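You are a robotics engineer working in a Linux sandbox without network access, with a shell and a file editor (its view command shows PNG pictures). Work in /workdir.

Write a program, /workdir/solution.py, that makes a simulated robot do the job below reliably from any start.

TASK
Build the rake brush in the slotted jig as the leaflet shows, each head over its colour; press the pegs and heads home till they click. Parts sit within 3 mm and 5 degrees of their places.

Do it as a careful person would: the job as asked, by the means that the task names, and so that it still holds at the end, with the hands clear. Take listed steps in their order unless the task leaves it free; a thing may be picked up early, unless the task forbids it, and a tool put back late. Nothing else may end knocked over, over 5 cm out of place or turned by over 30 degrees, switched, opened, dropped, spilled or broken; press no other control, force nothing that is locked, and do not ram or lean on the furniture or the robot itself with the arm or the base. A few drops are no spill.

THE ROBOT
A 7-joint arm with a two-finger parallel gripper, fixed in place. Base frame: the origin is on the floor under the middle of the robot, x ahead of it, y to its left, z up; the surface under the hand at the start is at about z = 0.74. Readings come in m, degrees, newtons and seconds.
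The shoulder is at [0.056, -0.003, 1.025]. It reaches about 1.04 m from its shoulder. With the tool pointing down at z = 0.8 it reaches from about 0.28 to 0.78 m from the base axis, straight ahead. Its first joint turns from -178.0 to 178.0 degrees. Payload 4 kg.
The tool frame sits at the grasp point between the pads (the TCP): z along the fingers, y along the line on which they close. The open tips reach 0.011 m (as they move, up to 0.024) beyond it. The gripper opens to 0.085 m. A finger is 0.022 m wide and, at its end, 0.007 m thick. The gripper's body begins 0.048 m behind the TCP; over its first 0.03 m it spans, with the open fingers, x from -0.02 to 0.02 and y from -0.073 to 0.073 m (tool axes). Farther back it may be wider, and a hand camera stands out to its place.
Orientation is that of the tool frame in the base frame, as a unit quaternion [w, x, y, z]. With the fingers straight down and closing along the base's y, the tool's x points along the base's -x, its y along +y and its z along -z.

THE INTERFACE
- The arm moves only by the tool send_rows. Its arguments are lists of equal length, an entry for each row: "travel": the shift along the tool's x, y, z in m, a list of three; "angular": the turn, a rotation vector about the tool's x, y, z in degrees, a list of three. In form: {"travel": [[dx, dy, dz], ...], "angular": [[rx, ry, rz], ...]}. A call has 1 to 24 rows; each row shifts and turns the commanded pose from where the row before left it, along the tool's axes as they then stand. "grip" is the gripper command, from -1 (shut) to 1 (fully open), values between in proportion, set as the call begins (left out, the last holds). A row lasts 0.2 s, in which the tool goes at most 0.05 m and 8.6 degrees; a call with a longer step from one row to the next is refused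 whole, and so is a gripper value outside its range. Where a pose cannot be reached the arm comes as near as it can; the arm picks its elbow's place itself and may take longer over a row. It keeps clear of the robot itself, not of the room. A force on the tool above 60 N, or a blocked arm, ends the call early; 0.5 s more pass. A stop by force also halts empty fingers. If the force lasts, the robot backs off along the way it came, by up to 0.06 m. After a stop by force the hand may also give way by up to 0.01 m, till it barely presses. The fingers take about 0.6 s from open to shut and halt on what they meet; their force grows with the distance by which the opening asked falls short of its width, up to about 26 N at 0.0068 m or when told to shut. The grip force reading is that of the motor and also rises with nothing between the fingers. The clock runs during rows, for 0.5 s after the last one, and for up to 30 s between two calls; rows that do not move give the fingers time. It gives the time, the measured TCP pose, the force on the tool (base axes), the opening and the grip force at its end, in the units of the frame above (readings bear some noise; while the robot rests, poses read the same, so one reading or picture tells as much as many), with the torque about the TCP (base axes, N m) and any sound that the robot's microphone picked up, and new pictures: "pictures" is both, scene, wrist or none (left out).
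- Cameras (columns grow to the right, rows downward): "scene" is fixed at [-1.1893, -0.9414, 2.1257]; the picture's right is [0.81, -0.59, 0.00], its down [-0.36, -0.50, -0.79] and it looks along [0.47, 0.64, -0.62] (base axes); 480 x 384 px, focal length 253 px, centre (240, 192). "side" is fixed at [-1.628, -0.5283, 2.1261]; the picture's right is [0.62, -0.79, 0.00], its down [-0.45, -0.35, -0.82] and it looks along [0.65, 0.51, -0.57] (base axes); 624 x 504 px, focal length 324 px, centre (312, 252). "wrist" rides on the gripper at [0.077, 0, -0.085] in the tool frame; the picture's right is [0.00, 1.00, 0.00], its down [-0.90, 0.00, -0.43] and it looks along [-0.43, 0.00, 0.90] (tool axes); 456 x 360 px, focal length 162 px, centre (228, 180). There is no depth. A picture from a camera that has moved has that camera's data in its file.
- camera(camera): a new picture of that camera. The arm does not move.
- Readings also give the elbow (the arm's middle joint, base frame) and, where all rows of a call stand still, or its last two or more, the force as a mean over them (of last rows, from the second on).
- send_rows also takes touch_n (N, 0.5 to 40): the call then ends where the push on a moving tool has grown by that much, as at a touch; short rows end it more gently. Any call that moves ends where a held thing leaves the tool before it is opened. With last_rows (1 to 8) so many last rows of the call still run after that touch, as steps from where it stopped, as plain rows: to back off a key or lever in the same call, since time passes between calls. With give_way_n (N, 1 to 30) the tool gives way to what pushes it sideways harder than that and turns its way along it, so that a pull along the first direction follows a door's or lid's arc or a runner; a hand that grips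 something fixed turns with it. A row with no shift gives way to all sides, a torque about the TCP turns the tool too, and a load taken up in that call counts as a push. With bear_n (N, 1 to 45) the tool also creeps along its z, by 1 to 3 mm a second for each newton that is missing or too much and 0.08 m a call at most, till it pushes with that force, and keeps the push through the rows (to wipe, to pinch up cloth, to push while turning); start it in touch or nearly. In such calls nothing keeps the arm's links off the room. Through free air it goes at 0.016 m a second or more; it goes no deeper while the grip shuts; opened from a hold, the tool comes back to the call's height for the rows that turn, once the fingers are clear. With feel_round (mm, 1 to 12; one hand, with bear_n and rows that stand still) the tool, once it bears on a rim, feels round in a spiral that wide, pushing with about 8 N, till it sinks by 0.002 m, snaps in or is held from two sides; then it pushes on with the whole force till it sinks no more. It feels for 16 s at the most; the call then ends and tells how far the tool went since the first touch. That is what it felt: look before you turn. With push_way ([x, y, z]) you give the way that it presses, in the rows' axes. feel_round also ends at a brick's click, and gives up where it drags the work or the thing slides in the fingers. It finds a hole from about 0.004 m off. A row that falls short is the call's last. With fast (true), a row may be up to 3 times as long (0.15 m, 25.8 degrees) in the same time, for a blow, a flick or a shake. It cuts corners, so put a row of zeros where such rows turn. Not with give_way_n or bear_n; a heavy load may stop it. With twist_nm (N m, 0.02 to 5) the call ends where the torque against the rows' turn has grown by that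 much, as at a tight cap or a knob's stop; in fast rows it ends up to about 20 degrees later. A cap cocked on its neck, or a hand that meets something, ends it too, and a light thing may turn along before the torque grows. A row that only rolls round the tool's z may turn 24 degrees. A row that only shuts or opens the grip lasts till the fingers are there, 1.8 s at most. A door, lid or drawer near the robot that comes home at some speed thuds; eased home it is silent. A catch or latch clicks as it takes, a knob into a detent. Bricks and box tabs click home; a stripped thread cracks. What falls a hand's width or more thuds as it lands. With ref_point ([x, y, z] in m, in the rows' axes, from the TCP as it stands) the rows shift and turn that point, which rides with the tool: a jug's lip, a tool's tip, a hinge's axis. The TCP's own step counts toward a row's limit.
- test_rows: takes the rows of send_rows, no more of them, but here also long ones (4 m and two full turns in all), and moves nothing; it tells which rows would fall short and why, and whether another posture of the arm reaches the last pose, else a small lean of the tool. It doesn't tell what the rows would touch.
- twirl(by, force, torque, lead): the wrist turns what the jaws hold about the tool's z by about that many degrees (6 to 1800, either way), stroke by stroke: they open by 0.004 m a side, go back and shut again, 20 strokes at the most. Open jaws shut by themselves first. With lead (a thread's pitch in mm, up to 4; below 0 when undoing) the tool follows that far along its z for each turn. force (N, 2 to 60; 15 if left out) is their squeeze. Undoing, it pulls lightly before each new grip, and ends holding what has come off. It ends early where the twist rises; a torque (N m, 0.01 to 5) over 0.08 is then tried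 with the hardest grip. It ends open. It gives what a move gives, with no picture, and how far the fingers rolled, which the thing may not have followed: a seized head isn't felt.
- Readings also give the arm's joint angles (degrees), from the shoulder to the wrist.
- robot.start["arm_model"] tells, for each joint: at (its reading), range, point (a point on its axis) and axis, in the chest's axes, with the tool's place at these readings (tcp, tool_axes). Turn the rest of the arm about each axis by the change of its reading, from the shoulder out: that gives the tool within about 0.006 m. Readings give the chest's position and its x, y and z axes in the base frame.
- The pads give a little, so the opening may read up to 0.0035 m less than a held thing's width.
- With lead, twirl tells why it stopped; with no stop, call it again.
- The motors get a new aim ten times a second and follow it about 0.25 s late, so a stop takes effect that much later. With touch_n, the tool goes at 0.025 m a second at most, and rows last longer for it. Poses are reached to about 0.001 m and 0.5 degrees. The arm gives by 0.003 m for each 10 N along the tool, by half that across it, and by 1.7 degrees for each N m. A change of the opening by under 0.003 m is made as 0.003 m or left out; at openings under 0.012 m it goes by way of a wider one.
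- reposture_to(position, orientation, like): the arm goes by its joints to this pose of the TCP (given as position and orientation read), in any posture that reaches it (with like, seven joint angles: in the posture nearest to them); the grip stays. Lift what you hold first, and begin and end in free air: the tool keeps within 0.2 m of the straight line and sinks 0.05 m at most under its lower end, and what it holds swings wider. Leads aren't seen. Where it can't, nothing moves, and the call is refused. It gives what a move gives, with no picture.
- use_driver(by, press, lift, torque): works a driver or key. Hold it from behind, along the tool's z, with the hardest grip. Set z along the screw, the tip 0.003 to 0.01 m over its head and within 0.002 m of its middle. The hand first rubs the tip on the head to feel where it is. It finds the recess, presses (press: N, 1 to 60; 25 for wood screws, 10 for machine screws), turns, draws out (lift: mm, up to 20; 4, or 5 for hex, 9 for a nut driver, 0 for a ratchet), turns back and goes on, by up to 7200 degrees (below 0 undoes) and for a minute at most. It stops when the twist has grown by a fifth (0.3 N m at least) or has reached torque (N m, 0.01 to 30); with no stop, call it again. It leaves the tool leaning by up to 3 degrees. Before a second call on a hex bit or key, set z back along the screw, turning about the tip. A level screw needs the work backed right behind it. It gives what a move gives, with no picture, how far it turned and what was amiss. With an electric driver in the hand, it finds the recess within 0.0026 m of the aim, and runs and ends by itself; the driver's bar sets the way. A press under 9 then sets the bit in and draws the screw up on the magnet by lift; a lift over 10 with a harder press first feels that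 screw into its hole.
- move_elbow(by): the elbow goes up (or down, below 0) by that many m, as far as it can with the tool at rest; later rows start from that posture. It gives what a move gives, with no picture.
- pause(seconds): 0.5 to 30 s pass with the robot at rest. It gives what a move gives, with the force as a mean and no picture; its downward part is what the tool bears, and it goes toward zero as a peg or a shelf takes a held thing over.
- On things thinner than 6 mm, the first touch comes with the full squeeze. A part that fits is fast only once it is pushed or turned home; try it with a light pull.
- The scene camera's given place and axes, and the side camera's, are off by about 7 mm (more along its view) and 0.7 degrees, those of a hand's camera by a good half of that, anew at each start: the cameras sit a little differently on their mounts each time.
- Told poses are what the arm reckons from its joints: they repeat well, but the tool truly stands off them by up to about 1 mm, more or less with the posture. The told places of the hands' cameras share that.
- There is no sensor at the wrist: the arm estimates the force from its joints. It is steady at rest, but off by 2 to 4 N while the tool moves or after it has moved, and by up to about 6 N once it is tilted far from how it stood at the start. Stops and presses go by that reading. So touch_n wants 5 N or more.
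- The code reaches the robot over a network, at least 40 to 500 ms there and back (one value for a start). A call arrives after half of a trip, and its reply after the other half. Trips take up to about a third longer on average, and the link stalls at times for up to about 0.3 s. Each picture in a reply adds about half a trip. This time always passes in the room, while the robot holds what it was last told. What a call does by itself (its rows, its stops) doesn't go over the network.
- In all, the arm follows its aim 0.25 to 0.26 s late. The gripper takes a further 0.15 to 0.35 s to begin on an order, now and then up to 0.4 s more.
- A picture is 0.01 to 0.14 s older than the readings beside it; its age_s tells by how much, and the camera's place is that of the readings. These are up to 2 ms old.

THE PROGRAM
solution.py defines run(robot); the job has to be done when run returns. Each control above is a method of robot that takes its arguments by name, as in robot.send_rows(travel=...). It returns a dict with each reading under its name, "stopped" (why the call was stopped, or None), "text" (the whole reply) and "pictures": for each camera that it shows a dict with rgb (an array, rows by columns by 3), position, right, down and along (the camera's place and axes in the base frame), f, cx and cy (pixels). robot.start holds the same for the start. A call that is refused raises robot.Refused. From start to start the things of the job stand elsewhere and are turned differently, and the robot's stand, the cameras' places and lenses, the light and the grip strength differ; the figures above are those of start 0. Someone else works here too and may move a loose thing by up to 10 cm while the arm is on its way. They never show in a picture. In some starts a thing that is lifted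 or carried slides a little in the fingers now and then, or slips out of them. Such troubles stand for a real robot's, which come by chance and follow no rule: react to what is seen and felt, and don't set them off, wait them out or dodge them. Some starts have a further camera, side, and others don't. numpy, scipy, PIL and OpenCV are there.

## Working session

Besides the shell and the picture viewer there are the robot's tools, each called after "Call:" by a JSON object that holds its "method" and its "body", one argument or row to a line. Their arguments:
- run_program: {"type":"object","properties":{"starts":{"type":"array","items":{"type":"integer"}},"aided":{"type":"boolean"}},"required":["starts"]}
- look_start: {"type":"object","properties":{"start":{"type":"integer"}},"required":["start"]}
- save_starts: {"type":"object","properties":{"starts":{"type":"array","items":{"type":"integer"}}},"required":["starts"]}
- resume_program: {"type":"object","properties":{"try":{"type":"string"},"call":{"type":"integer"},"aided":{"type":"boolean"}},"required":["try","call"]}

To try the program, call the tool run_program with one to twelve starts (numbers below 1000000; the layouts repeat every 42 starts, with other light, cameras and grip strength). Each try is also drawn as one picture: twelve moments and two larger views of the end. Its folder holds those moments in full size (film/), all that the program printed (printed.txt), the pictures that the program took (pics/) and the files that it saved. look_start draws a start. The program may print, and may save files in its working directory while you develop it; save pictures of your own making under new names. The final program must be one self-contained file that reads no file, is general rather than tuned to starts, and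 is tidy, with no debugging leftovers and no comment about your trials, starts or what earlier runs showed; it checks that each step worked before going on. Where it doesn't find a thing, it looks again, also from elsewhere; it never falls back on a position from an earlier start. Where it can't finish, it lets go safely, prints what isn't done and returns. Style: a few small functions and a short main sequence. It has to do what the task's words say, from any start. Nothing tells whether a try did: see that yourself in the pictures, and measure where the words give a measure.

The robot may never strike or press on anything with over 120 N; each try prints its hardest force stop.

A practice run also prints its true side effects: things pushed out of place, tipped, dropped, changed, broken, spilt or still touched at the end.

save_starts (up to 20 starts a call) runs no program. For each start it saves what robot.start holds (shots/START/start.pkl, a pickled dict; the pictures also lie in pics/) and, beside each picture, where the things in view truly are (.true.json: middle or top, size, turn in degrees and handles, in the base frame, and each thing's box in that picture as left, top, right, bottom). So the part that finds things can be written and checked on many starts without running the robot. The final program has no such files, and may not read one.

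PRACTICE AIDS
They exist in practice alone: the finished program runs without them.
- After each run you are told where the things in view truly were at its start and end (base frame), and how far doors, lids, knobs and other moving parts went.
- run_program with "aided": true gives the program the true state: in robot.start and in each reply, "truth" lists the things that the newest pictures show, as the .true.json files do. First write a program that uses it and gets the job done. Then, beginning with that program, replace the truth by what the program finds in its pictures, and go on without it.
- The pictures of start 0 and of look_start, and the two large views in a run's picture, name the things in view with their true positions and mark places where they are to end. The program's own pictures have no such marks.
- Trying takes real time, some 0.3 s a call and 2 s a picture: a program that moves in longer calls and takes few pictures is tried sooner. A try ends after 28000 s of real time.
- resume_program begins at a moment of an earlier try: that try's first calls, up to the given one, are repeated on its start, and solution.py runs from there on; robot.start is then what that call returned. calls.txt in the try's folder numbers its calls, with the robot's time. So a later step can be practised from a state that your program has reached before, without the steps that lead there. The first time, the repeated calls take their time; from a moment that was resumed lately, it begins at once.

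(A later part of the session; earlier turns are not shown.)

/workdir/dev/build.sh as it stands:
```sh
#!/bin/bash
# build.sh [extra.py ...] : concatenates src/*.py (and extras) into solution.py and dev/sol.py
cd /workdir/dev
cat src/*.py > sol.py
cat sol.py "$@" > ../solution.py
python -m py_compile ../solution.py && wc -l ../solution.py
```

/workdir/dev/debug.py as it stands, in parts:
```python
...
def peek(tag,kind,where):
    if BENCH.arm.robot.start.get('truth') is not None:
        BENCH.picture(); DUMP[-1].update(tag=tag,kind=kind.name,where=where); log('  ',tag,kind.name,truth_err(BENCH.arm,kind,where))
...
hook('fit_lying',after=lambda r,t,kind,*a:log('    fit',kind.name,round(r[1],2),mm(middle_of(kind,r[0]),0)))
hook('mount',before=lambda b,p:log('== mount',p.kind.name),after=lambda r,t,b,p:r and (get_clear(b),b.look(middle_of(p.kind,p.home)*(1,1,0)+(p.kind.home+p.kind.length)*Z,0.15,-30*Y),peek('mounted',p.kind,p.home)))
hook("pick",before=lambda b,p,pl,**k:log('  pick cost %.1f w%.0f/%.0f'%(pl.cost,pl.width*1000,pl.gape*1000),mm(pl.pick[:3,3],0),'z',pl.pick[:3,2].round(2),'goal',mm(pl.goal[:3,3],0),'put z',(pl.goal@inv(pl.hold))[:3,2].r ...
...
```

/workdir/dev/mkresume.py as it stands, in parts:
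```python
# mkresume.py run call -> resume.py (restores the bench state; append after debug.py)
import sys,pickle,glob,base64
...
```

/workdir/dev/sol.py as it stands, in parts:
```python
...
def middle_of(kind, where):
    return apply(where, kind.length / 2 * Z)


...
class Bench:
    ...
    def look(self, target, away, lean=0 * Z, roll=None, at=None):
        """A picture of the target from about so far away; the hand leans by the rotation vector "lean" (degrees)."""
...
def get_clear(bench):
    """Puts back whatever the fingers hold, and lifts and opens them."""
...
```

Call:
{"method": "run_program", "body": {
  "starts": [56,57,58,59,60,61,62,63],
  "aided": true
}}

```text
start 56: the program ran to its end; ended at 1190 s after 730 calls; force stops 0; side effects: none; picture: runs/037_start56/film.png
truly, at the start (base frame, m): brush stock middle [0.511, 0.07, 0.751], turned -90.0 degrees; brush yoke middle [0.538, -0.301, 0.745], turned -179.0 degrees; short cane middle [0.687, 0.172, 0.778], turned -90.0 degrees; short cane middle [0.687, 0.131, 0.778], turned -90.0 degrees; short cane middle [0.687, 0.09, 0.778], turned -90.0 degrees; short cane middle [0.687, 0.049, 0.778], turned -90.0 degrees; short cane middle [0.687, 0.008, 0.778], turned -90.0 degrees; flax brush head middle [0.432, -0.217, 0.749], turned -8.0 degrees; pine brush head middle [0.706, -0.312, 0.749], turned 76.0 degrees; heather brush head middle [0.593, 0.032, 0.749], turned 149.0 degrees; hemp brush head middle [0.452, -0.333, 0.754], turned -163.0 degrees; locking peg middle [0.572, 0.227, 0.746], turned 110.0 degrees; locking peg middle [0.676, 0.274, 0.746], turned -154.0 degrees; twine bridle middle [0.51, 0.285, 0.749], turned -90.0 degrees; new tuft middle [0.61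, 0.33, 0.777], turned -90.0 degrees; rake brush leaflet middle [0.843, -0.148, 0.873], turned -88.0 degrees
truly, at the end (base frame, m): brush stock middle [0.62, -0.1, 0.802], turned -90.0 degrees; brush yoke middle [0.62, -0.101, 0.868], turned -90.0 degrees; short cane middle [0.62, -0.056, 0.875], turned -90.0 degrees; short cane middle [0.621, -0.078, 0.875], turned -90.0 degrees; short cane middle [0.621, -0.1, 0.875], turned -93.0 degrees; short cane middle [0.62, -0.122, 0.875], turned -91.0 degrees; short cane middle [0.62, -0.144, 0.875], turned 179.0 degrees; flax brush head middle [0.62, -0.057, 0.928], turned 91.0 degrees; pine brush head middle [0.62, -0.078, 0.928], turned 80.0 degrees; rush brush head middle [0.621, -0.1, 0.928], turned -2.0 degrees; heather brush head middle [0.62, -0.122, 0.928], turned 79.0 degrees; hemp brush head middle [0.62, -0.145, 0.928], turned 76.0 degrees; locking peg middle [0.62, -0.034, 0.866], turned 82.0 degrees; locking peg middle [0.62, -0.166, 0.866], turned -178.0 degrees; rake brush leaflet middle [0.843, -0.148, 0.873], turned -88.0 degrees
The brush is built.
calls 730 t 1190 mounted 14 clicks 7 parked rush hemp peg pine cpu 121

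start 57: the program ran to its end; ended at 1198 s after 692 calls; force stops 0; side effects: none; picture: runs/037_start57/film.png
truly, at the start (base frame, m): brush stock middle [0.536, 0.082, 0.751], turned -102.0 degrees; brush yoke middle [0.545, -0.424, 0.745], turned 135.0 degrees; short cane middle [0.687, 0.122, 0.778], turned -90.0 degrees; short cane middle [0.687, 0.081, 0.778], turned -90.0 degrees; short cane middle [0.687, 0.04, 0.778], turned -90.0 degrees; short cane middle [0.687, -0.001, 0.778], turned -90.0 degrees; flax brush head middle [0.701, -0.126, 0.749], turned -27.0 degrees; pine brush head middle [0.713, -0.413, 0.749], turned 8.0 degrees; rush brush head middle [0.522, -0.087, 0.749], turned -19.0 degrees; heather brush head middle [0.529, -0.134, 0.749], turned -58.0 degrees; hemp brush head middle [0.459, -0.15, 0.749], turned 106.0 degrees; locking peg middle [0.714, -0.168, 0.746], turned -43.0 degrees; madder ink bottle middle [0.51, -0.54, 0.775], turned -95.0 degrees; walnut ink bottle middle [0.61, -0.555, 0.775], turned -86.0 degrees; woad ink bottle middle [0.51, -0.615, 0.775], turned -84.0 degrees
truly, at the end (base frame, m): brush stock middle [0.62, -0.15, 0.802], turned -90.0 degrees; brush yoke middle [0.62, -0.151, 0.868], turned 90.0 degrees; short cane middle [0.621, -0.106, 0.875], turned -89.0 degrees; short cane middle [0.621, -0.128, 0.875], turned -89.0 degrees; short cane middle [0.621, -0.15, 0.875], turned -90.0 degrees; short cane middle [0.62, -0.172, 0.875], turned -89.0 degrees; short cane middle [0.621, -0.195, 0.875], turned -91.0 degrees; flax brush head middle [0.62, -0.105, 0.928], turned 76.0 degrees; pine brush head middle [0.62, -0.128, 0.928], turned -145.0 degrees; rush brush head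 middle [0.62, -0.15, 0.928], turned 90.0 degrees; heather brush head middle [0.62, -0.172, 0.928], turned 89.0 degrees; hemp brush head middle [0.621, -0.195, 0.928], turned 106.0 degrees; locking peg middle [0.62, -0.216, 0.865], turned -87.0 degrees; locking peg middle [0.62, -0.084, 0.867], turned 122.0 degrees; rake brush leaflet middle [0.835, -0.08, 0.873], turned -91.0 degrees
The brush is built.
calls 692 t 1198 mounted 14 clicks 7 parked peg peg flax [heat 13 [2.0, -1.0]] cpu 125

start 58: the program ran to its end; ended at 1433 s after 793 calls; force stops 0; side effects: none; picture: runs/037_start58/film.png
truly, at the start (base frame, m): brush stock middle [0.593, 0.118, 0.751], turned -105.0 degrees; brush yoke middle [0.539, -0.314, 0.745], turned 128.0 degrees; short cane middle [0.737, 0.172, 0.778], turned -90.0 degrees; flax brush head middle [0.736, -0.237, 0.758], turned 37.0 degrees; pine brush head middle [0.515, -0.121, 0.749], turned 11.0 degrees; rush brush head middle [0.646, -0.219, 0.755], turned 131.0 degrees; heather brush head middle [0.554, -0.056, 0.749], turned -159.0 degrees; hemp brush head middle [0.488, -0.313, 0.749], turned -145.0 degrees; locking peg middle [0.519, -0.034, 0.746], turned -78.0 degrees; madder ink bottle middle [0.56, -0.49, 0.775], turned -95.0 degrees
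truly, at the end (base frame, m): brush stock middle [0.67, -0.1, 0.802], turned -90.0 degrees; brush yoke middle [0.67, -0.101, 0.868], turned 90.0 degrees; short cane middle [0.67, -0.056, 0.875], turned -176.0 degrees; short cane middle [0.67, -0.078, 0.875], turned -177.0 degrees; short cane middle [0.67, -0.1, 0.875], turned -176.0 degrees; short cane middle [0.67, -0.122, 0.875], turned -179.0 degrees; short cane middle [0.671, -0.144, 0.875], turned -89.0 degrees; flax brush head middle [0.67, -0.056, 0.928], turned -104.0 degrees; pine brush head middle [0.67, -0.078, 0.928], turned 91.0 degrees; rush brush head middle [0.67, -0.1, 0.928], turned 76.0 degrees; heather brush head middle [0.671, -0.122, 0.928], turned 95.0 degrees; hemp brush head middle [0.671, -0.144, 0.928], turned 86.0 degrees; locking peg middle [0.67, -0.166, 0.866], turned -115.0 degrees; locking peg middle [0.67, -0.034, 0.866], turned 86.0 degrees; rake brush leaflet middle [0.894, -0.1, 0.873], turned -90.0 degrees
Trying again: the peg didn't go in.
The brush is built.
calls 793 t 1432 mounted 14 clicks 7 parked rush flax [cane 19 [2.0, 1.0]] [cane 19 [2.0, 2.0]] peg [peg 18 [0.0, -1.0]] cpu 148

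start 59: the program ran to its end; ended at 1099 s after 687 calls; force stops 0; side effects: none; picture: runs/037_start59/film.png
truly, at the start (base frame, m): brush stock middle [0.381, 0.103, 0.751], turned -93.0 degrees; brush yoke middle [0.405, -0.178, 0.745], turned 62.0 degrees; short cane middle [0.587, 0.172, 0.778], turned -90.0 degrees; short cane middle [0.587, 0.131, 0.778], turned -90.0 degrees; short cane middle [0.587, 0.09, 0.778], turned -90.0 degrees; short cane middle [0.587, 0.049, 0.778], turned -90.0 degrees; flax brush head middle [0.59, -0.073, 0.749], turned -140.0 degrees; pine brush head middle [0.448, -0.217, 0.749], turned 143.0 degrees; rush brush head middle [0.355, -0.206, 0.755], turned 78.0 degrees; heather brush head middle [0.442, -0.181, 0.749], turned -21.0 degrees; hemp brush head middle [0.45, -0.35, 0.749], turned -76.0 degrees; locking peg middle [0.501, 0.258, 0.746], turned -26.0 degrees; locking peg middle [0.479, 0.131, 0.746], turned -18.0 degrees; twine bridle middle [0.41, 0.285, 0.749], turned -90.0 degrees; new tuft middle [0.51, 0.33, 0.777], turned -90.0 degrees; brass collar middle [0.41, 0.36, 0.751], turned -90.0 degrees
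truly, at the end (base frame, m): brush stock middle [0.52, -0.1, 0.802], turned -90.0 degrees; brush yoke middle [0.52, -0.101, 0.868], turned 90.0 degrees; short cane middle [0.521, -0.056, 0.875], turned -90.0 degrees; short cane middle [0.521, -0.078, 0.875], turned -90.0 degrees; short cane middle [0.521, -0.1, 0.875], turned -91.0 degrees; short cane middle [0.521, -0.122, 0.875], turned -92.0 degrees; short cane middle [0.52, -0.144, 0.875], turned -2.0 degrees; flax brush head middle [0.52, -0.055, 0.928], turned 104.0 degrees; pine brush head middle [0.52, -0.078, 0.928], turned 104.0 degrees; rush brush head middle [0.521, -0.1, 0.928], turned 18.0 degrees; heather brush head middle [0.52, -0.122, 0.928], turned -166.0 degrees; hemp brush head middle [0.52, -0.144, 0.928], turned 89.0 degrees; locking peg middle [0.52, -0.034, 0.866], turned 77.0 degrees; locking peg middle [0.52, -0.166, 0.866], turned -118.0 degrees; rake brush leaflet middle [0.723, -0.03, 0.873], turned -87.0 degrees
The brush is built.
calls 687 t 1099 mounted 14 clicks 7 parked heat rush peg cpu 138

start 60: the program ran to its end; ended at 1161 s after 723 calls; force stops 0; side effects: none; picture: runs/037_start60/film.png
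truly, at the start (base frame, m): brush stock middle [0.546, 0.097, 0.751], turned -96.0 degrees; brush yoke middle [0.548, -0.206, 0.745], turned -5.0 degrees; short cane middle [0.737, 0.222, 0.778], turned -90.0 degrees; short cane middle [0.737, 0.181, 0.778], turned -90.0 degrees; short cane middle [0.737, 0.14, 0.778], turned -90.0 degrees; short cane middle [0.737, 0.099, 0.778], turned -90.0 degrees; short cane middle [0.737, 0.058, 0.778], turned -90.0 degrees; pine brush head middle [0.795, -0.314, 0.749], turned 38.0 degrees; rush brush head middle [0.505, -0.134, 0.749], turned 55.0 degrees; heather brush head middle [0.545, -0.171, 0.755], turned 152.0 degrees; hemp brush head middle [0.542, -0.05, 0.749], turned -156.0 degrees; madder ink bottle middle [0.56, -0.44, 0.775], turned -95.0 degrees; woad ink bottle middle [0.56, -0.515, 0.775], turned -84.0 degrees; walnut ink bottle middle [0.66, -0.455, 0.775], turned -86.0 degrees; weld ink bottle middle [0.56, -0.59, 0.775], turned -98.0 degrees
truly, at the end (base frame, m): brush stock middle [0.67, -0.05, 0.802], turned -90.0 degrees; brush yoke middle [0.67, -0.051, 0.868], turned 90.0 degrees; short cane middle [0.671, -0.006, 0.875], turned 178.0 degrees; short cane middle [0.67, -0.028, 0.875], turned 178.0 degrees; short cane middle [0.67, -0.05, 0.875], turned 177.0 degrees; short cane middle [0.671, -0.072, 0.875], turned 178.0 degrees; short cane middle [0.671, -0.095, 0.875], turned -89.0 degrees; flax brush head middle [0.67, -0.005, 0.928], turned 102.0 degrees; pine brush head middle [0.67, -0.028, 0.928], turned 88.0 degrees; rush brush head middle [0.67, -0.05, 0.928], turned 89.0 degrees; heather brush head middle [0.67, -0.072, 0.928], turned -92.0 degrees; hemp brush head middle [0.67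, -0.095, 0.928], turned 91.0 degrees; locking peg middle [0.67, -0.116, 0.865], turned -114.0 degrees; locking peg middle [0.67, 0.016, 0.866], turned 177.0 degrees; rake brush leaflet middle [0.894, -0.05, 0.873], turned -90.0 degrees
The brush is built.
calls 723 t 1161 mounted 14 clicks 7 parked flax heat peg peg cpu 119

start 61: the program ran to its end; ended at 1149 s after 714 calls; force stops 0; side effects: none; picture: runs/037_start61/film.png
truly, at the start (base frame, m): brush stock middle [0.437, 0.211, 0.751], turned -39.0 degrees; brush yoke middle [0.721, -0.081, 0.745], turned -114.0 degrees; short cane middle [0.506, 0.395, 0.778], turned -45.0 degrees; short cane middle [0.535, 0.366, 0.778], turned -45.0 degrees; short cane middle [0.564, 0.337, 0.778], turned -45.0 degrees; short cane middle [0.593, 0.308, 0.778], turned -45.0 degrees; short cane middle [0.622, 0.279, 0.778], turned -45.0 degrees; flax brush head middle [0.596, -0.047, 0.749], turned -166.0 degrees; pine brush head middle [0.882, -0.101, 0.749], turned -93.0 degrees; rush brush head middle [0.701, 0.072, 0.749], turned -64.0 degrees; heather brush head middle [0.718, 0.233, 0.749], turned -22.0 degrees; hemp brush head middle [0.735, -0.038, 0.759], turned 19.0 degrees; paintbrush handle middle [0.205, 0.573, 0.799], turned -45.0 degrees; brass collar middle [0.247, 0.403, 0.751], turned -45.0 degrees; clamp ring middle [0.191, 0.46, 0.744], turned -45.0 degrees; new tuft middle [0.339, 0.453, 0.777], turned -45.0 degrees
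truly, at the end (base frame, m): brush stock middle [0.651, 0.156, 0.802], turned -45.0 degrees; brush yoke middle [0.651, 0.155, 0.868], turned -45.0 degrees; short cane middle [0.62, 0.187, 0.875], turned -42.0 degrees; short cane middle [0.636, 0.172, 0.875], turned -44.0 degrees; short cane middle [0.651, 0.156, 0.875], turned -45.0 degrees; short cane middle [0.667, 0.14, 0.875], turned -44.0 degrees; short cane middle [0.683, 0.124, 0.875], turned -47.0 degrees; flax brush head middle [0.62, 0.186, 0.928], turned 134.0 degrees; pine brush head middle [0.635, 0.172, 0.928], turned 148.0 degrees; rush brush head middle [0.651, 0.156, 0.928], turned 148.0 degrees; heather brush head middle [0.666, 0.14, 0.928], turned 135.0 degrees; hemp brush head middle [0.682, 0.125, 0.928], turned -152.0 degrees; locking peg middle [0.604, 0.202, 0.866], turned 138.0 degrees; locking peg middle [0.698, 0.109, 0.866], turned -71.0 degrees; rake brush leaflet middle [0.809, 0.314, 0.873], turned -45.0 degrees
The brush is built.
calls 714 t 1149 mounted 14 clicks 7 parked peg rush hemp pine cpu 111

start 62: the program ran to its end; ended at 1581 s after 888 calls; force stops 0; side effects: none; picture: runs/037_start62/film.png
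truly, at the start (base frame, m): brush stock middle [0.461, 0.131, 0.751], turned -88.0 degrees; brush yoke middle [0.434, -0.133, 0.745], turned 72.0 degrees; short cane middle [0.637, 0.222, 0.778], turned -90.0 degrees; short cane middle [0.637, 0.181, 0.778], turned -90.0 degrees; short cane middle [0.637, 0.14, 0.778], turned -90.0 degrees; short cane middle [0.637, 0.099, 0.778], turned -90.0 degrees; short cane middle [0.637, 0.058, 0.778], turned -90.0 degrees; flax brush head middle [0.559, -0.338, 0.757], turned -140.0 degrees; pine brush head middle [0.64, -0.29, 0.755], turned -37.0 degrees; rush brush head middle [0.671, -0.326, 0.749], turned -94.0 degrees; heather brush head middle [0.447, -0.141, 0.758], turned 45.0 degrees; hemp brush head middle [0.406, -0.068, 0.749], turned 78.0 degrees; locking peg middle [0.558, 0.129, 0.746], turned 111.0 degrees; madder ink bottle middle [0.46, -0.44, 0.775], turned -95.0 degrees; woad ink bottle middle [0.46, -0.515, 0.775], turned -84.0 degrees; walnut ink bottle middle [0.56, -0.455, 0.775], turned -86.0 degrees
truly, at the end (base frame, m): brush stock middle [0.57, -0.05, 0.802], turned -90.0 degrees; brush yoke middle [0.57, -0.05, 0.868], turned 90.0 degrees; short cane middle [0.571, -0.006, 0.875], turned -124.0 degrees; short cane middle [0.571, -0.028, 0.875], turned -91.0 degrees; short cane middle [0.57, -0.05, 0.875], turned -92.0 degrees; short cane middle [0.57, -0.072, 0.875], turned -92.0 degrees; short cane middle [0.57, -0.094, 0.875], turned -86.0 degrees; flax brush head middle [0.57, -0.006, 0.928], turned -145.0 degrees; pine brush head middle [0.57, -0.028, 0.928], turned -122.0 degrees; rush brush head middle [0.57, -0.05, 0.928], turned 62.0 degrees; heather brush head middle [0.57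, -0.073, 0.928], turned 92.0 degrees; hemp brush head middle [0.57, -0.094, 0.928], turned 89.0 degrees; locking peg middle [0.57, -0.116, 0.867], turned 47.0 degrees; locking peg middle [0.57, 0.016, 0.866], turned 109.0 degrees; rake brush leaflet middle [0.767, -0.075, 0.873], turned -88.0 degrees
Trying again: the arm was stopped: the held thing left the tool; the commanded pose is now the measured one.
Trying again: the arm was stopped: the held thing left the tool; the commanded pose is now the measured one.
Trying again: the arm was stopped: the held thing left the tool; the commanded pose is now the measured one.
The brush is built.
calls 888 t 1581 mounted 14 clicks 7 parked peg [stoc 17 [2.0, -0.0]] cane heat peg pine flax cpu 234

start 63: the program ran to its end; ended at 1267 s after 719 calls; force stops 0; side effects: none; picture: runs/037_start63/film.png
truly, at the start (base frame, m): brush stock middle [0.572, 0.064, 0.751], turned -103.0 degrees; brush yoke middle [0.55, -0.324, 0.745], turned -8.0 degrees; short cane middle [0.737, 0.172, 0.778], turned -90.0 degrees; short cane middle [0.737, 0.131, 0.778], turned -90.0 degrees; short cane middle [0.737, 0.09, 0.778], turned -90.0 degrees; pine brush head middle [0.536, -0.158, 0.749], turned 1.0 degrees; rush brush head middle [0.55, -0.264, 0.749], turned 111.0 degrees; heather brush head middle [0.725, -0.429, 0.749], turned 90.0 degrees; hemp brush head middle [0.528, -0.088, 0.749], turned 65.0 degrees; locking peg middle [0.757, -0.189, 0.746], turned 15.0 degrees; twine bridle middle [0.56, 0.285, 0.749], turned -90.0 degrees; brass collar middle [0.56, 0.36, 0.751], turned -90.0 degrees; new tuft middle [0.66, 0.33, 0.777], turned -90.0 degrees; clamp ring middle [0.56, 0.44,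 0.744], turned -90.0 degrees; paintbrush handle middle [0.65, 0.51, 0.799], turned -90.0 degrees
truly, at the end (base frame, m): brush stock middle [0.67, -0.1, 0.802], turned -90.0 degrees; brush yoke middle [0.67, -0.1, 0.868], turned 90.0 degrees; short cane middle [0.67, -0.056, 0.875], turned -180.0 degrees; short cane middle [0.671, -0.078, 0.875], turned -180.0 degrees; short cane middle [0.67, -0.1, 0.875], turned 179.0 degrees; short cane middle [0.671, -0.122, 0.875], turned -92.0 degrees; short cane middle [0.671, -0.144, 0.875], turned -90.0 degrees; pine brush head middle [0.67, -0.078, 0.928], turned 90.0 degrees; rush brush head middle [0.67, -0.1, 0.928], turned 91.0 degrees; heather brush head middle [0.67, -0.122, 0.928], turned -11.0 degrees; hemp brush head middle [0.67, -0.144, 0.928], turned 91.0 degrees; locking peg middle [0.67, -0.034, 0.866], turned 90.0 degrees; locking peg middle [0.67, -0.166, 0.866], turned -85.0 degrees; rake brush leaflet middle [0.892, -0.054, 0.873], turned -90.0 degrees
The brush is built.
calls 719 t 1266 mounted 14 clicks 7 parked peg peg flax heat cpu 115
```

```bash
cd /workdir/runs; grep "mounted flax" 037_start63/log.txt; ls 037_start63/pics | tail -3; ls 037_start63/film; python - <<'EOF'
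from PIL import Image
import glob
f=sorted(glob.glob('/workdir/runs/037_start63/pics/*wrist.png'))[-1]
im=Image.open(f); im.resize((912,720),Image.LANCZOS).save('/workdir/dev/v1.png'); print(f)
EOF
awk '/== mount peg/{f=1} /!! /{if(f){print; exit}} f' 037_start58/log.txt | tail -50 | cut -c1-150
```

```text
   mounted flax head true-est [-0.4, 0.2, 1.0] tilt 2/0
772_wrist.png
773_wrist.json
773_wrist.png
00_0s.png
01_43s.png
02_86s.png
03_150s.png
04_213s.png
05_297s.png
06_460s.png
07_630s.png
08_816s.png
09_953s.png
10_1119s.png
11_1267s.png
/workdir/runs/037_start63/pics/773_wrist.png
   #449 t794 send  [-120.4, 232.3, 66.3] w21.3 [1.2, -0.8, -0.1]  
   #450 t795 send  [-120.0, 232.1, 106.5] w21.3 [1.0, 0.5, 0.4]  
   #451 t796 send  [-120.0, 232.0, 137.0] w21.3 [1.4, -0.5, -0.4]  
   #452 t798 send {'grip': 1.0} [-120.0, 232.0, 136.8] w85.1 [1.1, -0.2, -0.6]  
== mount peg
   #453 t803 repo  [-158.7, 123.6, 58.4] w85.1 [1.5, 0.4, 0.2]  
   #454 t804 send  [-158.7, 123.6, 58.4] w85.1 [1.5, 0.2, 0.2]  
   #455 t808 repo  [-81.3, 169.9, 99.1] w85.1 [0.6, -0.8, 0.6]  
   #456 t809 send  [-81.5, 169.8, 99.1] w85.1 [0.7, -0.8, 0.7]  
    fit peg -0.03 [-129.0, 206.0, 6.0]
    fit peg 0.75 [-116.0, 216.0, 6.0]
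  find peg 0.75 [-116.0, 216.0, 6.0] 0.5s
  located peg [-116.0, 216.0, 6.0] true-est [0.4, 0.2, 0.4] tilt 90/82 3.9s
  pick cost 2.2 w13/30 [-117.0, 189.0, 27.0] z [ 0.01  0.7  -0.71] goal [0.0, 66.0, 113.0] put z [ 0.3  -0.53 -0.79]
   #457 t812 send {'grip': -0.29} [-81.5, 170.4, 99.2] w29.6 [1.4, -1.4, 0.5]  
   #458 t815 repo  [-99.4, 179.6, 80.3] w29.6 [1.3, -1.9, 0.9]  
   #459 t817 repo  [-116.9, 189.4, 62.0] w29.6 [0.8, -0.0, 0.9]  
   #460 t819 send {'touch_n': 7} [-116.7, 189.5, 26.9] w29.6 [1.3, -0.4, 1.0]  
   #461 t821 send {'grip': -1.0} [-116.8, 189.6, 26.8] w12.7 [1.2, -0.1, 0.5]  
   #462 t822 send  [-117.1, 189.2, 61.9] w12.7 [1.7, -0.4, 0.0]  
   #463 t823 send  [-116.9, 189.2, 61.7] w12.7 [1.8, -0.0, 0.3]  
   held peg true-est [-0.3, 0.6, 1.3] tilt 89/82
   #464 t825 repo  [-166.1, 189.0, 61.9] w12.7 [2.3, 0.5, 0.3]  
   #465 t827 repo  [-111.9, 135.0, 132.6] w12.7 [0.5, 0.1, 0.1]  
   #466 t830 repo  [-58.8, 81.5, 202.6] w12.7 [1.0, -1.5, 0.6]  
   #467 t832 repo  [-9.0, 80.4, 201.8] w12.7 [1.4, -0.3, 0.6]  
   #468 t832 send  [-9.1, 80.8, 202.5] w12.7 [0.9, -0.1, 0.3]  
   hover peg true-est [-2.0, 1.8, -0.8] tilt 7/0
   #469 t834 send {'touch_n': 7} [-9.0, 80.7, 188.7] w12.7 [1.4, -1.0, 0.6]  
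   #470 t835 send  [-9.0, 80.7, 185.2] w12.7 [1.3, -1.3, 0.1]  
   #471 t836 send  [-8.9, 81.2, 182.9] w12.7 [1.2, -1.0, 0.4]  
   #472 t837 send  [-8.6, 81.5, 181.6] w12.7 [2.4, -0.2, 4.0]  
   #473 t838 send  [-8.4, 81.3, 181.4] w12.7 [2.4, -0.3, 5.0]  
   #474 t839 send  [-9.0, 80.1, 181.2] w12.7 [2.4, 1.3, 5.5]  
   #475 t840 send  [-9.6, 80.3, 183.1] w12.7 [1.9, -0.7, 0.7]  
   #476 t841 send  [-9.5, 80.1, 180.7] w12.7 [1.8, 0.6, 5.0]  
   #477 t842 send  [-8.2, 79.7, 180.3] w12.7 [1.0, -0.5, 4.6]  
   #478 t843 send  [-8.5, 79.7, 182.0] w12.7 [1.4, -0.6, 1.1]  
   #479 t844 send  [-7.5, 79.4, 179.1] w12.7 [1.0, 0.1, 3.9]  
   #480 t845 send  [-7.7, 78.9, 178.7] w12.7 [1.0, -0.8, 5.3]  
   #481 t846 send  [-8.0, 78.4, 178.3] w12.7 [2.5, -1.3, 4.9]  
   #482 t847 send  [-8.4, 79.7, 180.5] w12.7 [1.9, -0.6, 0.1]  
   #483 t848 send  [-8.6, 79.4, 176.7] w12.7 [2.2, 0.3, 3.8]  
   #484 t849 send  [-8.5, 79.0, 175.6] w12.7 [1.6, -0.1, 5.4]  
   #485 t850 send {'touch_n': 7} [-8.5, 80.2, 164.1] w12.7 [0.9, 0.8, 4.7]  
  enter True calls 18 off [0.1, -0.8, 1.5]
   #486 t852 send  [-8.4, 80.4, 162.6] w12.7 [1.4, 0.8, 5.1]  
   #487 t853 send  [-8.1, 80.2, 160.7] w12.7 [0.6, 1.5, 3.4]  
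   #488 t854 send  [-8.5, 80.3, 158.0] w12.7 [2.0, 0.5, 3.0]  
!! mount the peg didn't go in
```

View /workdir/dev/v1.png

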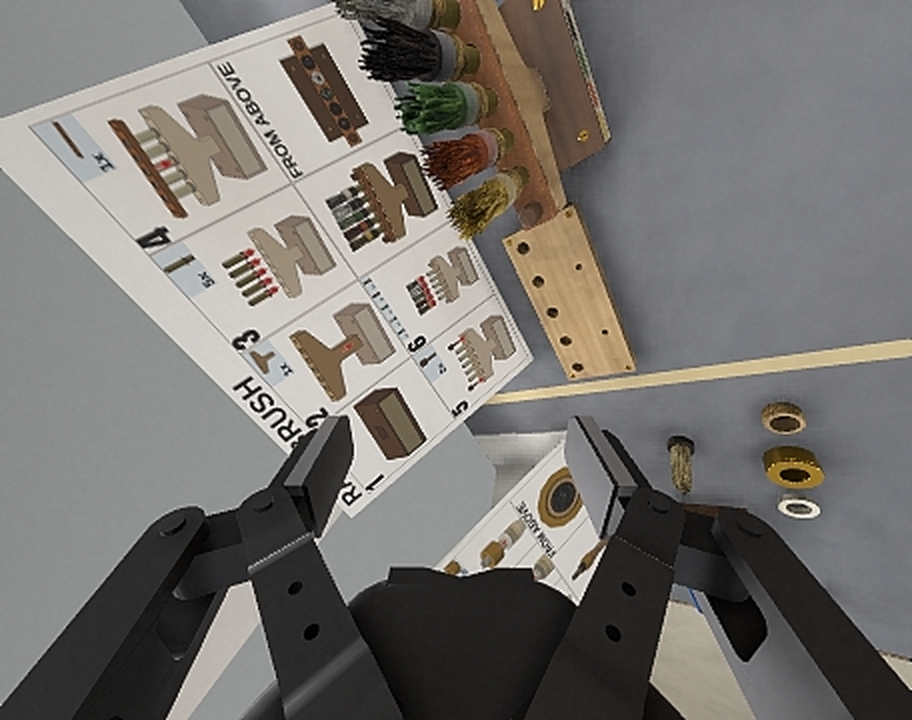

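```bash
cd /workdir/runs; grep -A200 '^!! mount the peg' 037_start58/log.txt | grep -vE "repo  |    fit" | cut -c1-150 | head -60; echo; grep -E "hover cane|enter|held cane" 037_start58/log.txt | head -20; grep -B22 "enter True calls 19" 037_start58/log.txt | head -24 | cut -c1-120
```

```text
!! mount the peg didn't go in
   #489 t856 send  [-9.0, 80.4, 218.4] w12.7 [0.4, -0.8, 1.7]  
   #492 t863 send {'touch_n': 7} [-116.5, 189.5, 27.0] w12.7 [1.8, -0.0, 1.1]  
   #493 t864 send  [-116.5, 189.5, 27.3] w12.7 [1.8, -0.0, 1.2]  
   before release peg true-est [0.3, -4.7, 14.3] tilt 136/82
   #494 t865 send  [-116.6, 189.5, 27.2] w12.7 [1.9, 0.1, 1.0]  
   #495 t867 send {'grip': -0.49} [-116.6, 189.5, 27.2] w21.7 [1.8, -0.0, 1.1]  
   #496 t868 send  [-117.0, 161.6, 55.7] w21.7 [1.7, -0.5, -0.2]  
   #497 t869 send  [-117.0, 161.6, 95.8] w21.7 [1.3, -0.3, -0.4]  
   #498 t871 send {'grip': 1.0} [-116.8, 161.8, 95.5] w85.1 [1.3, -0.4, -0.3]  
   #504 t886 send  [-162.2, 270.4, 159.3] w85.1 [-0.2, -1.1, 1.5]  
   #506 t892 send  [-162.0, 89.8, 159.3] w85.1 [2.3, -0.2, -0.5]  
   #508 t897 send  [-161.9, -89.9, 159.5] w85.1 [1.4, 0.8, -0.2]  
   #510 t902 send  [-162.5, -270.0, 159.2] w85.1 [1.5, -0.2, 1.6]  
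   #512 t907 send  [7.7, -270.2, 159.0] w85.1 [1.0, -0.3, 0.1]  
   #514 t912 send  [-10.2, -90.4, 224.7] w85.1 [0.9, 0.1, -0.1]  
   #518 t920 send  [17.7, 128.6, 162.2] w85.1 [0.9, 0.3, -0.4]  
   #520 t925 send  [7.6, 270.1, 159.4] w85.1 [1.5, -0.3, 0.6]  
leaflet [126.0, 0.0, 0.0]
  find hemp head 0.65 [-181.0, -213.0, 9.0] 1.4s
  find heather head 0.6 [-116.0, 44.0, 9.0] 1.3s
  find rush head 0.65 [-119.0, -90.0, 9.0] 1.4s
  find pine head 0.62 [-154.0, -20.0, 9.0] 1.3s
  find flax head 0.56 [-70.0, 112.0, 9.0] 1.3s
  find peg 0.67 [-115.0, 226.0, 7.0] 0.9s
== mount peg
   #524 t943 send  [-101.5, 291.7, 90.7] w85.1 [1.3, -1.1, -0.6]  
   #527 t950 send  [-127.9, 293.4, 89.7] w85.1 [1.3, -0.7, 0.2]  
  located peg [-114.0, 226.0, 7.0] true-est [0.2, 0.6, 0.5] tilt 90/90 2.4s
  pick cost 2.8 w13/30 [-114.0, 199.0, 27.0] z [-0.02  0.71 -0.71] goal [0.0, 66.0, 113.0] put z [ 0.35 -0.61 -0.71]
   #528 t952 send {'grip': -0.29} [-127.9, 293.4, 89.6] w30.0 [1.3, -0.7, 0.2]  
   #530 t958 send {'touch_n': 7} [-114.1, 198.7, 26.4] w30.0 [0.8, 0.4, 0.7]  
   #531 t959 send {'grip': -1.0} [-114.1, 198.7, 26.6] w12.7 [0.9, 0.4, 0.8]  
   #532 t960 send  [-113.9, 198.8, 61.6] w12.7 [0.3, -0.4, 0.4]  
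   #533 t961 send  [-113.8, 198.5, 61.7] w12.7 [0.9, -0.3, 0.3]  
   held peg true-est [0.6, -0.6, -0.5] tilt 89/90
   #536 t969 send  [-10.0, 83.6, 200.3] w12.7 [1.1, -0.1, 1.2]  
   hover peg true-est [-0.2, 0.5, -0.5] tilt 2/0
   #537 t971 send {'touch_n': 7} [-9.5, 83.5, 186.3] w12.7 [0.5, -1.7, 1.2]  
   #538 t972 send  [-9.6, 83.4, 183.5] w12.7 [0.5, -0.8, 0.9]  
   #539 t973 send  [-9.7, 83.5, 180.4] w12.7 [1.5, -1.2, 1.5]  
   #540 t974 send  [-9.4, 83.3, 177.4] w12.7 [1.6, -0.5, 0.9]  
   #541 t975 send  [-10.8, 83.6, 174.3] w12.7 [0.4, -0.9, 0.9]  
   #542 t976 send  [-10.3, 83.8, 171.6] w12.7 [2.2, -1.0, 3.7]  
   #543 t977 send {'touch_n': 7} [-9.7, 84.2, 163.4] w12.7 [1.5, 0.8, 6.4]  
  enter True calls 8 off [0.3, 0.8, 3.0]
   #544 t978 send  [-9.4, 84.1, 162.9] w12.7 [0.5, 1.3, 8.7]  
   #545 t980 send  [-9.0, 84.0, 161.9] w12.7 [0.1, 1.2, 9.7]  
   #546 t981 send  [-8.5, 83.9, 161.1] w12.7 [0.5, 2.1, 10.9]  
   #547 t982 send  [-8.4, 84.3, 160.6] w12.7 [1.0, 1.7, 12.8]  
   #548 t983 send  [-8.7, 84.1, 158.1] w12.7 [0.2, 1.0, 12.6]  
   #549 t984 send  [-8.3, 84.0, 156.6] w12.7 [0.5, 1.5, 13.2]  
   #550 t986 send  [-8.4, 84.1, 156.3] w12.7 [-0.0, 1.8, 15.5]  
   #551 t986 send  [-8.4, 84.2, 156.3] w12.7 [-0.0, 1.8, 15.7]  
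   before release peg true-est [-1.2, 1.5, 3.3] tilt 2/1
   #552 t988 send  [-8.5, 83.8, 156.7] w12.7 [1.3, 0.7, 2.5]  
   #553 t989 send {'grip': -0.49} [-8.5, 83.8, 156.6] w21.7 [1.4, 0.8, 0.9]  
   #554 t990 send  [-23.0, 109.4, 184.5] w21.7 [0.9, -0.3, 1.9]  
   #555 t992 send  [-23.4, 109.1, 224.4] w21.7 [1.9, -0.3, 0.3]  
  press peg

  enter True calls 7 off [0.4, 0.1, 0.6]
   held cane true-est [0.3, 0.1, -0.7] tilt 1/0
   hover cane true-est [1.3, 0.0, -0.2] tilt 1/0
  enter True calls 7 off [-0.2, 0.1, -0.0]
   held cane true-est [0.6, 0.1, -0.2] tilt 0/0
   hover cane true-est [0.0, -0.7, 0.1] tilt 0/0
  enter True calls 7 off [0.2, 0.3, 0.1]
   held cane true-est [1.3, -0.1, -0.3] tilt 0/0
   hover cane true-est [-1.0, -0.9, -0.3] tilt 0/0
  enter True calls 19 off [2.2, 1.2, -0.1]
   held cane true-est [1.0, -0.5, -0.5] tilt 0/0
   hover cane true-est [-0.6, -0.5, 0.2] tilt 0/0
  enter True calls 19 off [2.0, 1.6, -0.2]
   held cane true-est [0.6, 0.4, 0.1] tilt 0/0
   hover cane true-est [-0.5, -0.9, -0.2] tilt 0/0
  enter True calls 7 off [-0.1, 0.8, -0.1]
  enter True calls 10 off [0.4, 0.1, 0.2]
  enter True calls 7 off [0.5, -0.6, 2.8]
  enter True calls 18 off [0.1, -0.8, 1.5]
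  enter True calls 8 off [0.3, 0.8, 3.0]
   #221 t431 repo  [33.0, 96.9, 191.6] w12.0 [1.8, 0.5, 0.1]  
   #222 t433 repo  [1.3, 2.6, 199.2] w12.0 [0.9, -0.1, 1.4]  
   #223 t434 send  [1.2, 2.8, 199.1] w12.0 [0.9, -0.0, 1.4]  
   hover cane true-est [-1.0, -0.9, -0.3] tilt 0/0
   #224 t436 send {'touch_n': 7} [0.8, 2.6, 184.8] w12.0 [0.5, -1.2, 1.2]  
   #225 t437 send  [0.7, 2.4, 181.8] w12.0 [1.4, -1.1, 1.7]  
   #226 t438 send  [1.1, 2.6, 178.8] w12.0 [1.3, -0.4, 2.8]  
   #227 t439 send  [1.4, 2.5, 178.7] w12.0 [0.7, -0.5, 6.5]  
   #228 t440 send  [0.8, 2.5, 178.7] w12.0 [1.1, -0.4, 7.3]  
   #229 t441 send  [-0.0, 2.5, 180.8] w12.0 [1.4, -0.4, 1.7]  
   #230 t442 send  [-0.2, 2.4, 178.6] w12.0 [2.3, -0.1, 5.2]  
   #231 t443 send  [1.5, 1.7, 178.7] w12.0 [0.1, -0.2, 6.3]  
   #232 t444 send  [1.6, 1.5, 180.8] w12.0 [0.7, -1.1, 1.5]  
   #233 t445 send  [1.6, 1.5, 178.6] w12.0 [2.4, -0.9, 4.5]  
   #234 t446 send  [3.0, 1.8, 178.6] w12.0 [1.4, -0.8, 4.1]  
   #235 t447 send  [2.6, 2.2, 180.3] w12.0 [1.3, -0.2, 1.2]  
   #236 t448 send  [3.3, 2.0, 178.6] w12.0 [0.9, -0.3, 5.1]  
   #237 t449 send  [3.0, 2.6, 178.6] w12.0 [0.2, -1.8, 5.1]  
   #238 t450 send  [2.7, 4.0, 181.2] w12.0 [0.5, -0.2, 0.3]  
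   #239 t451 send  [2.7, 4.1, 176.1] w12.0 [1.8, -1.6, 0.9]  
   #240 t452 send  [2.4, 4.2, 172.6] w12.0 [0.2, -0.1, 0.1]  
   #241 t454 send {'touch_n': 7} [2.9, 3.9, 162.8] w12.0 [0.4, 0.0, 2.4]  
  enter True calls 19 off [2.2, 1.2, -0.1]
--
```

```bash
cd /workdir/dev; python - <<'EOF'
s=open('debug.py').read()
a="after=lambda r,t,b,p:r and (get_clear(b),b.look(middle_of(p.kind,p.home)*(1,1,0)+(p.kind.home+p.kind.length)*Z,0.15,-30*Y),peek('mounted',p.kind,p.home)))"
assert a in s
open('debug_full.py','w').write(s)
s=s.replace(a,"after=lambda r,t,b,p:r and peek('mounted',p.kind,p.home))")
open('debug.py','w').write(s)
EOF
./build.sh debug.py; df -h /workdir | tail -1; du -sh /workdir/runs
```

```text
1609 ../solution.py
/dev/vda        252G  9.8G   72G  12% /
8.2G	/workdir/runs
```

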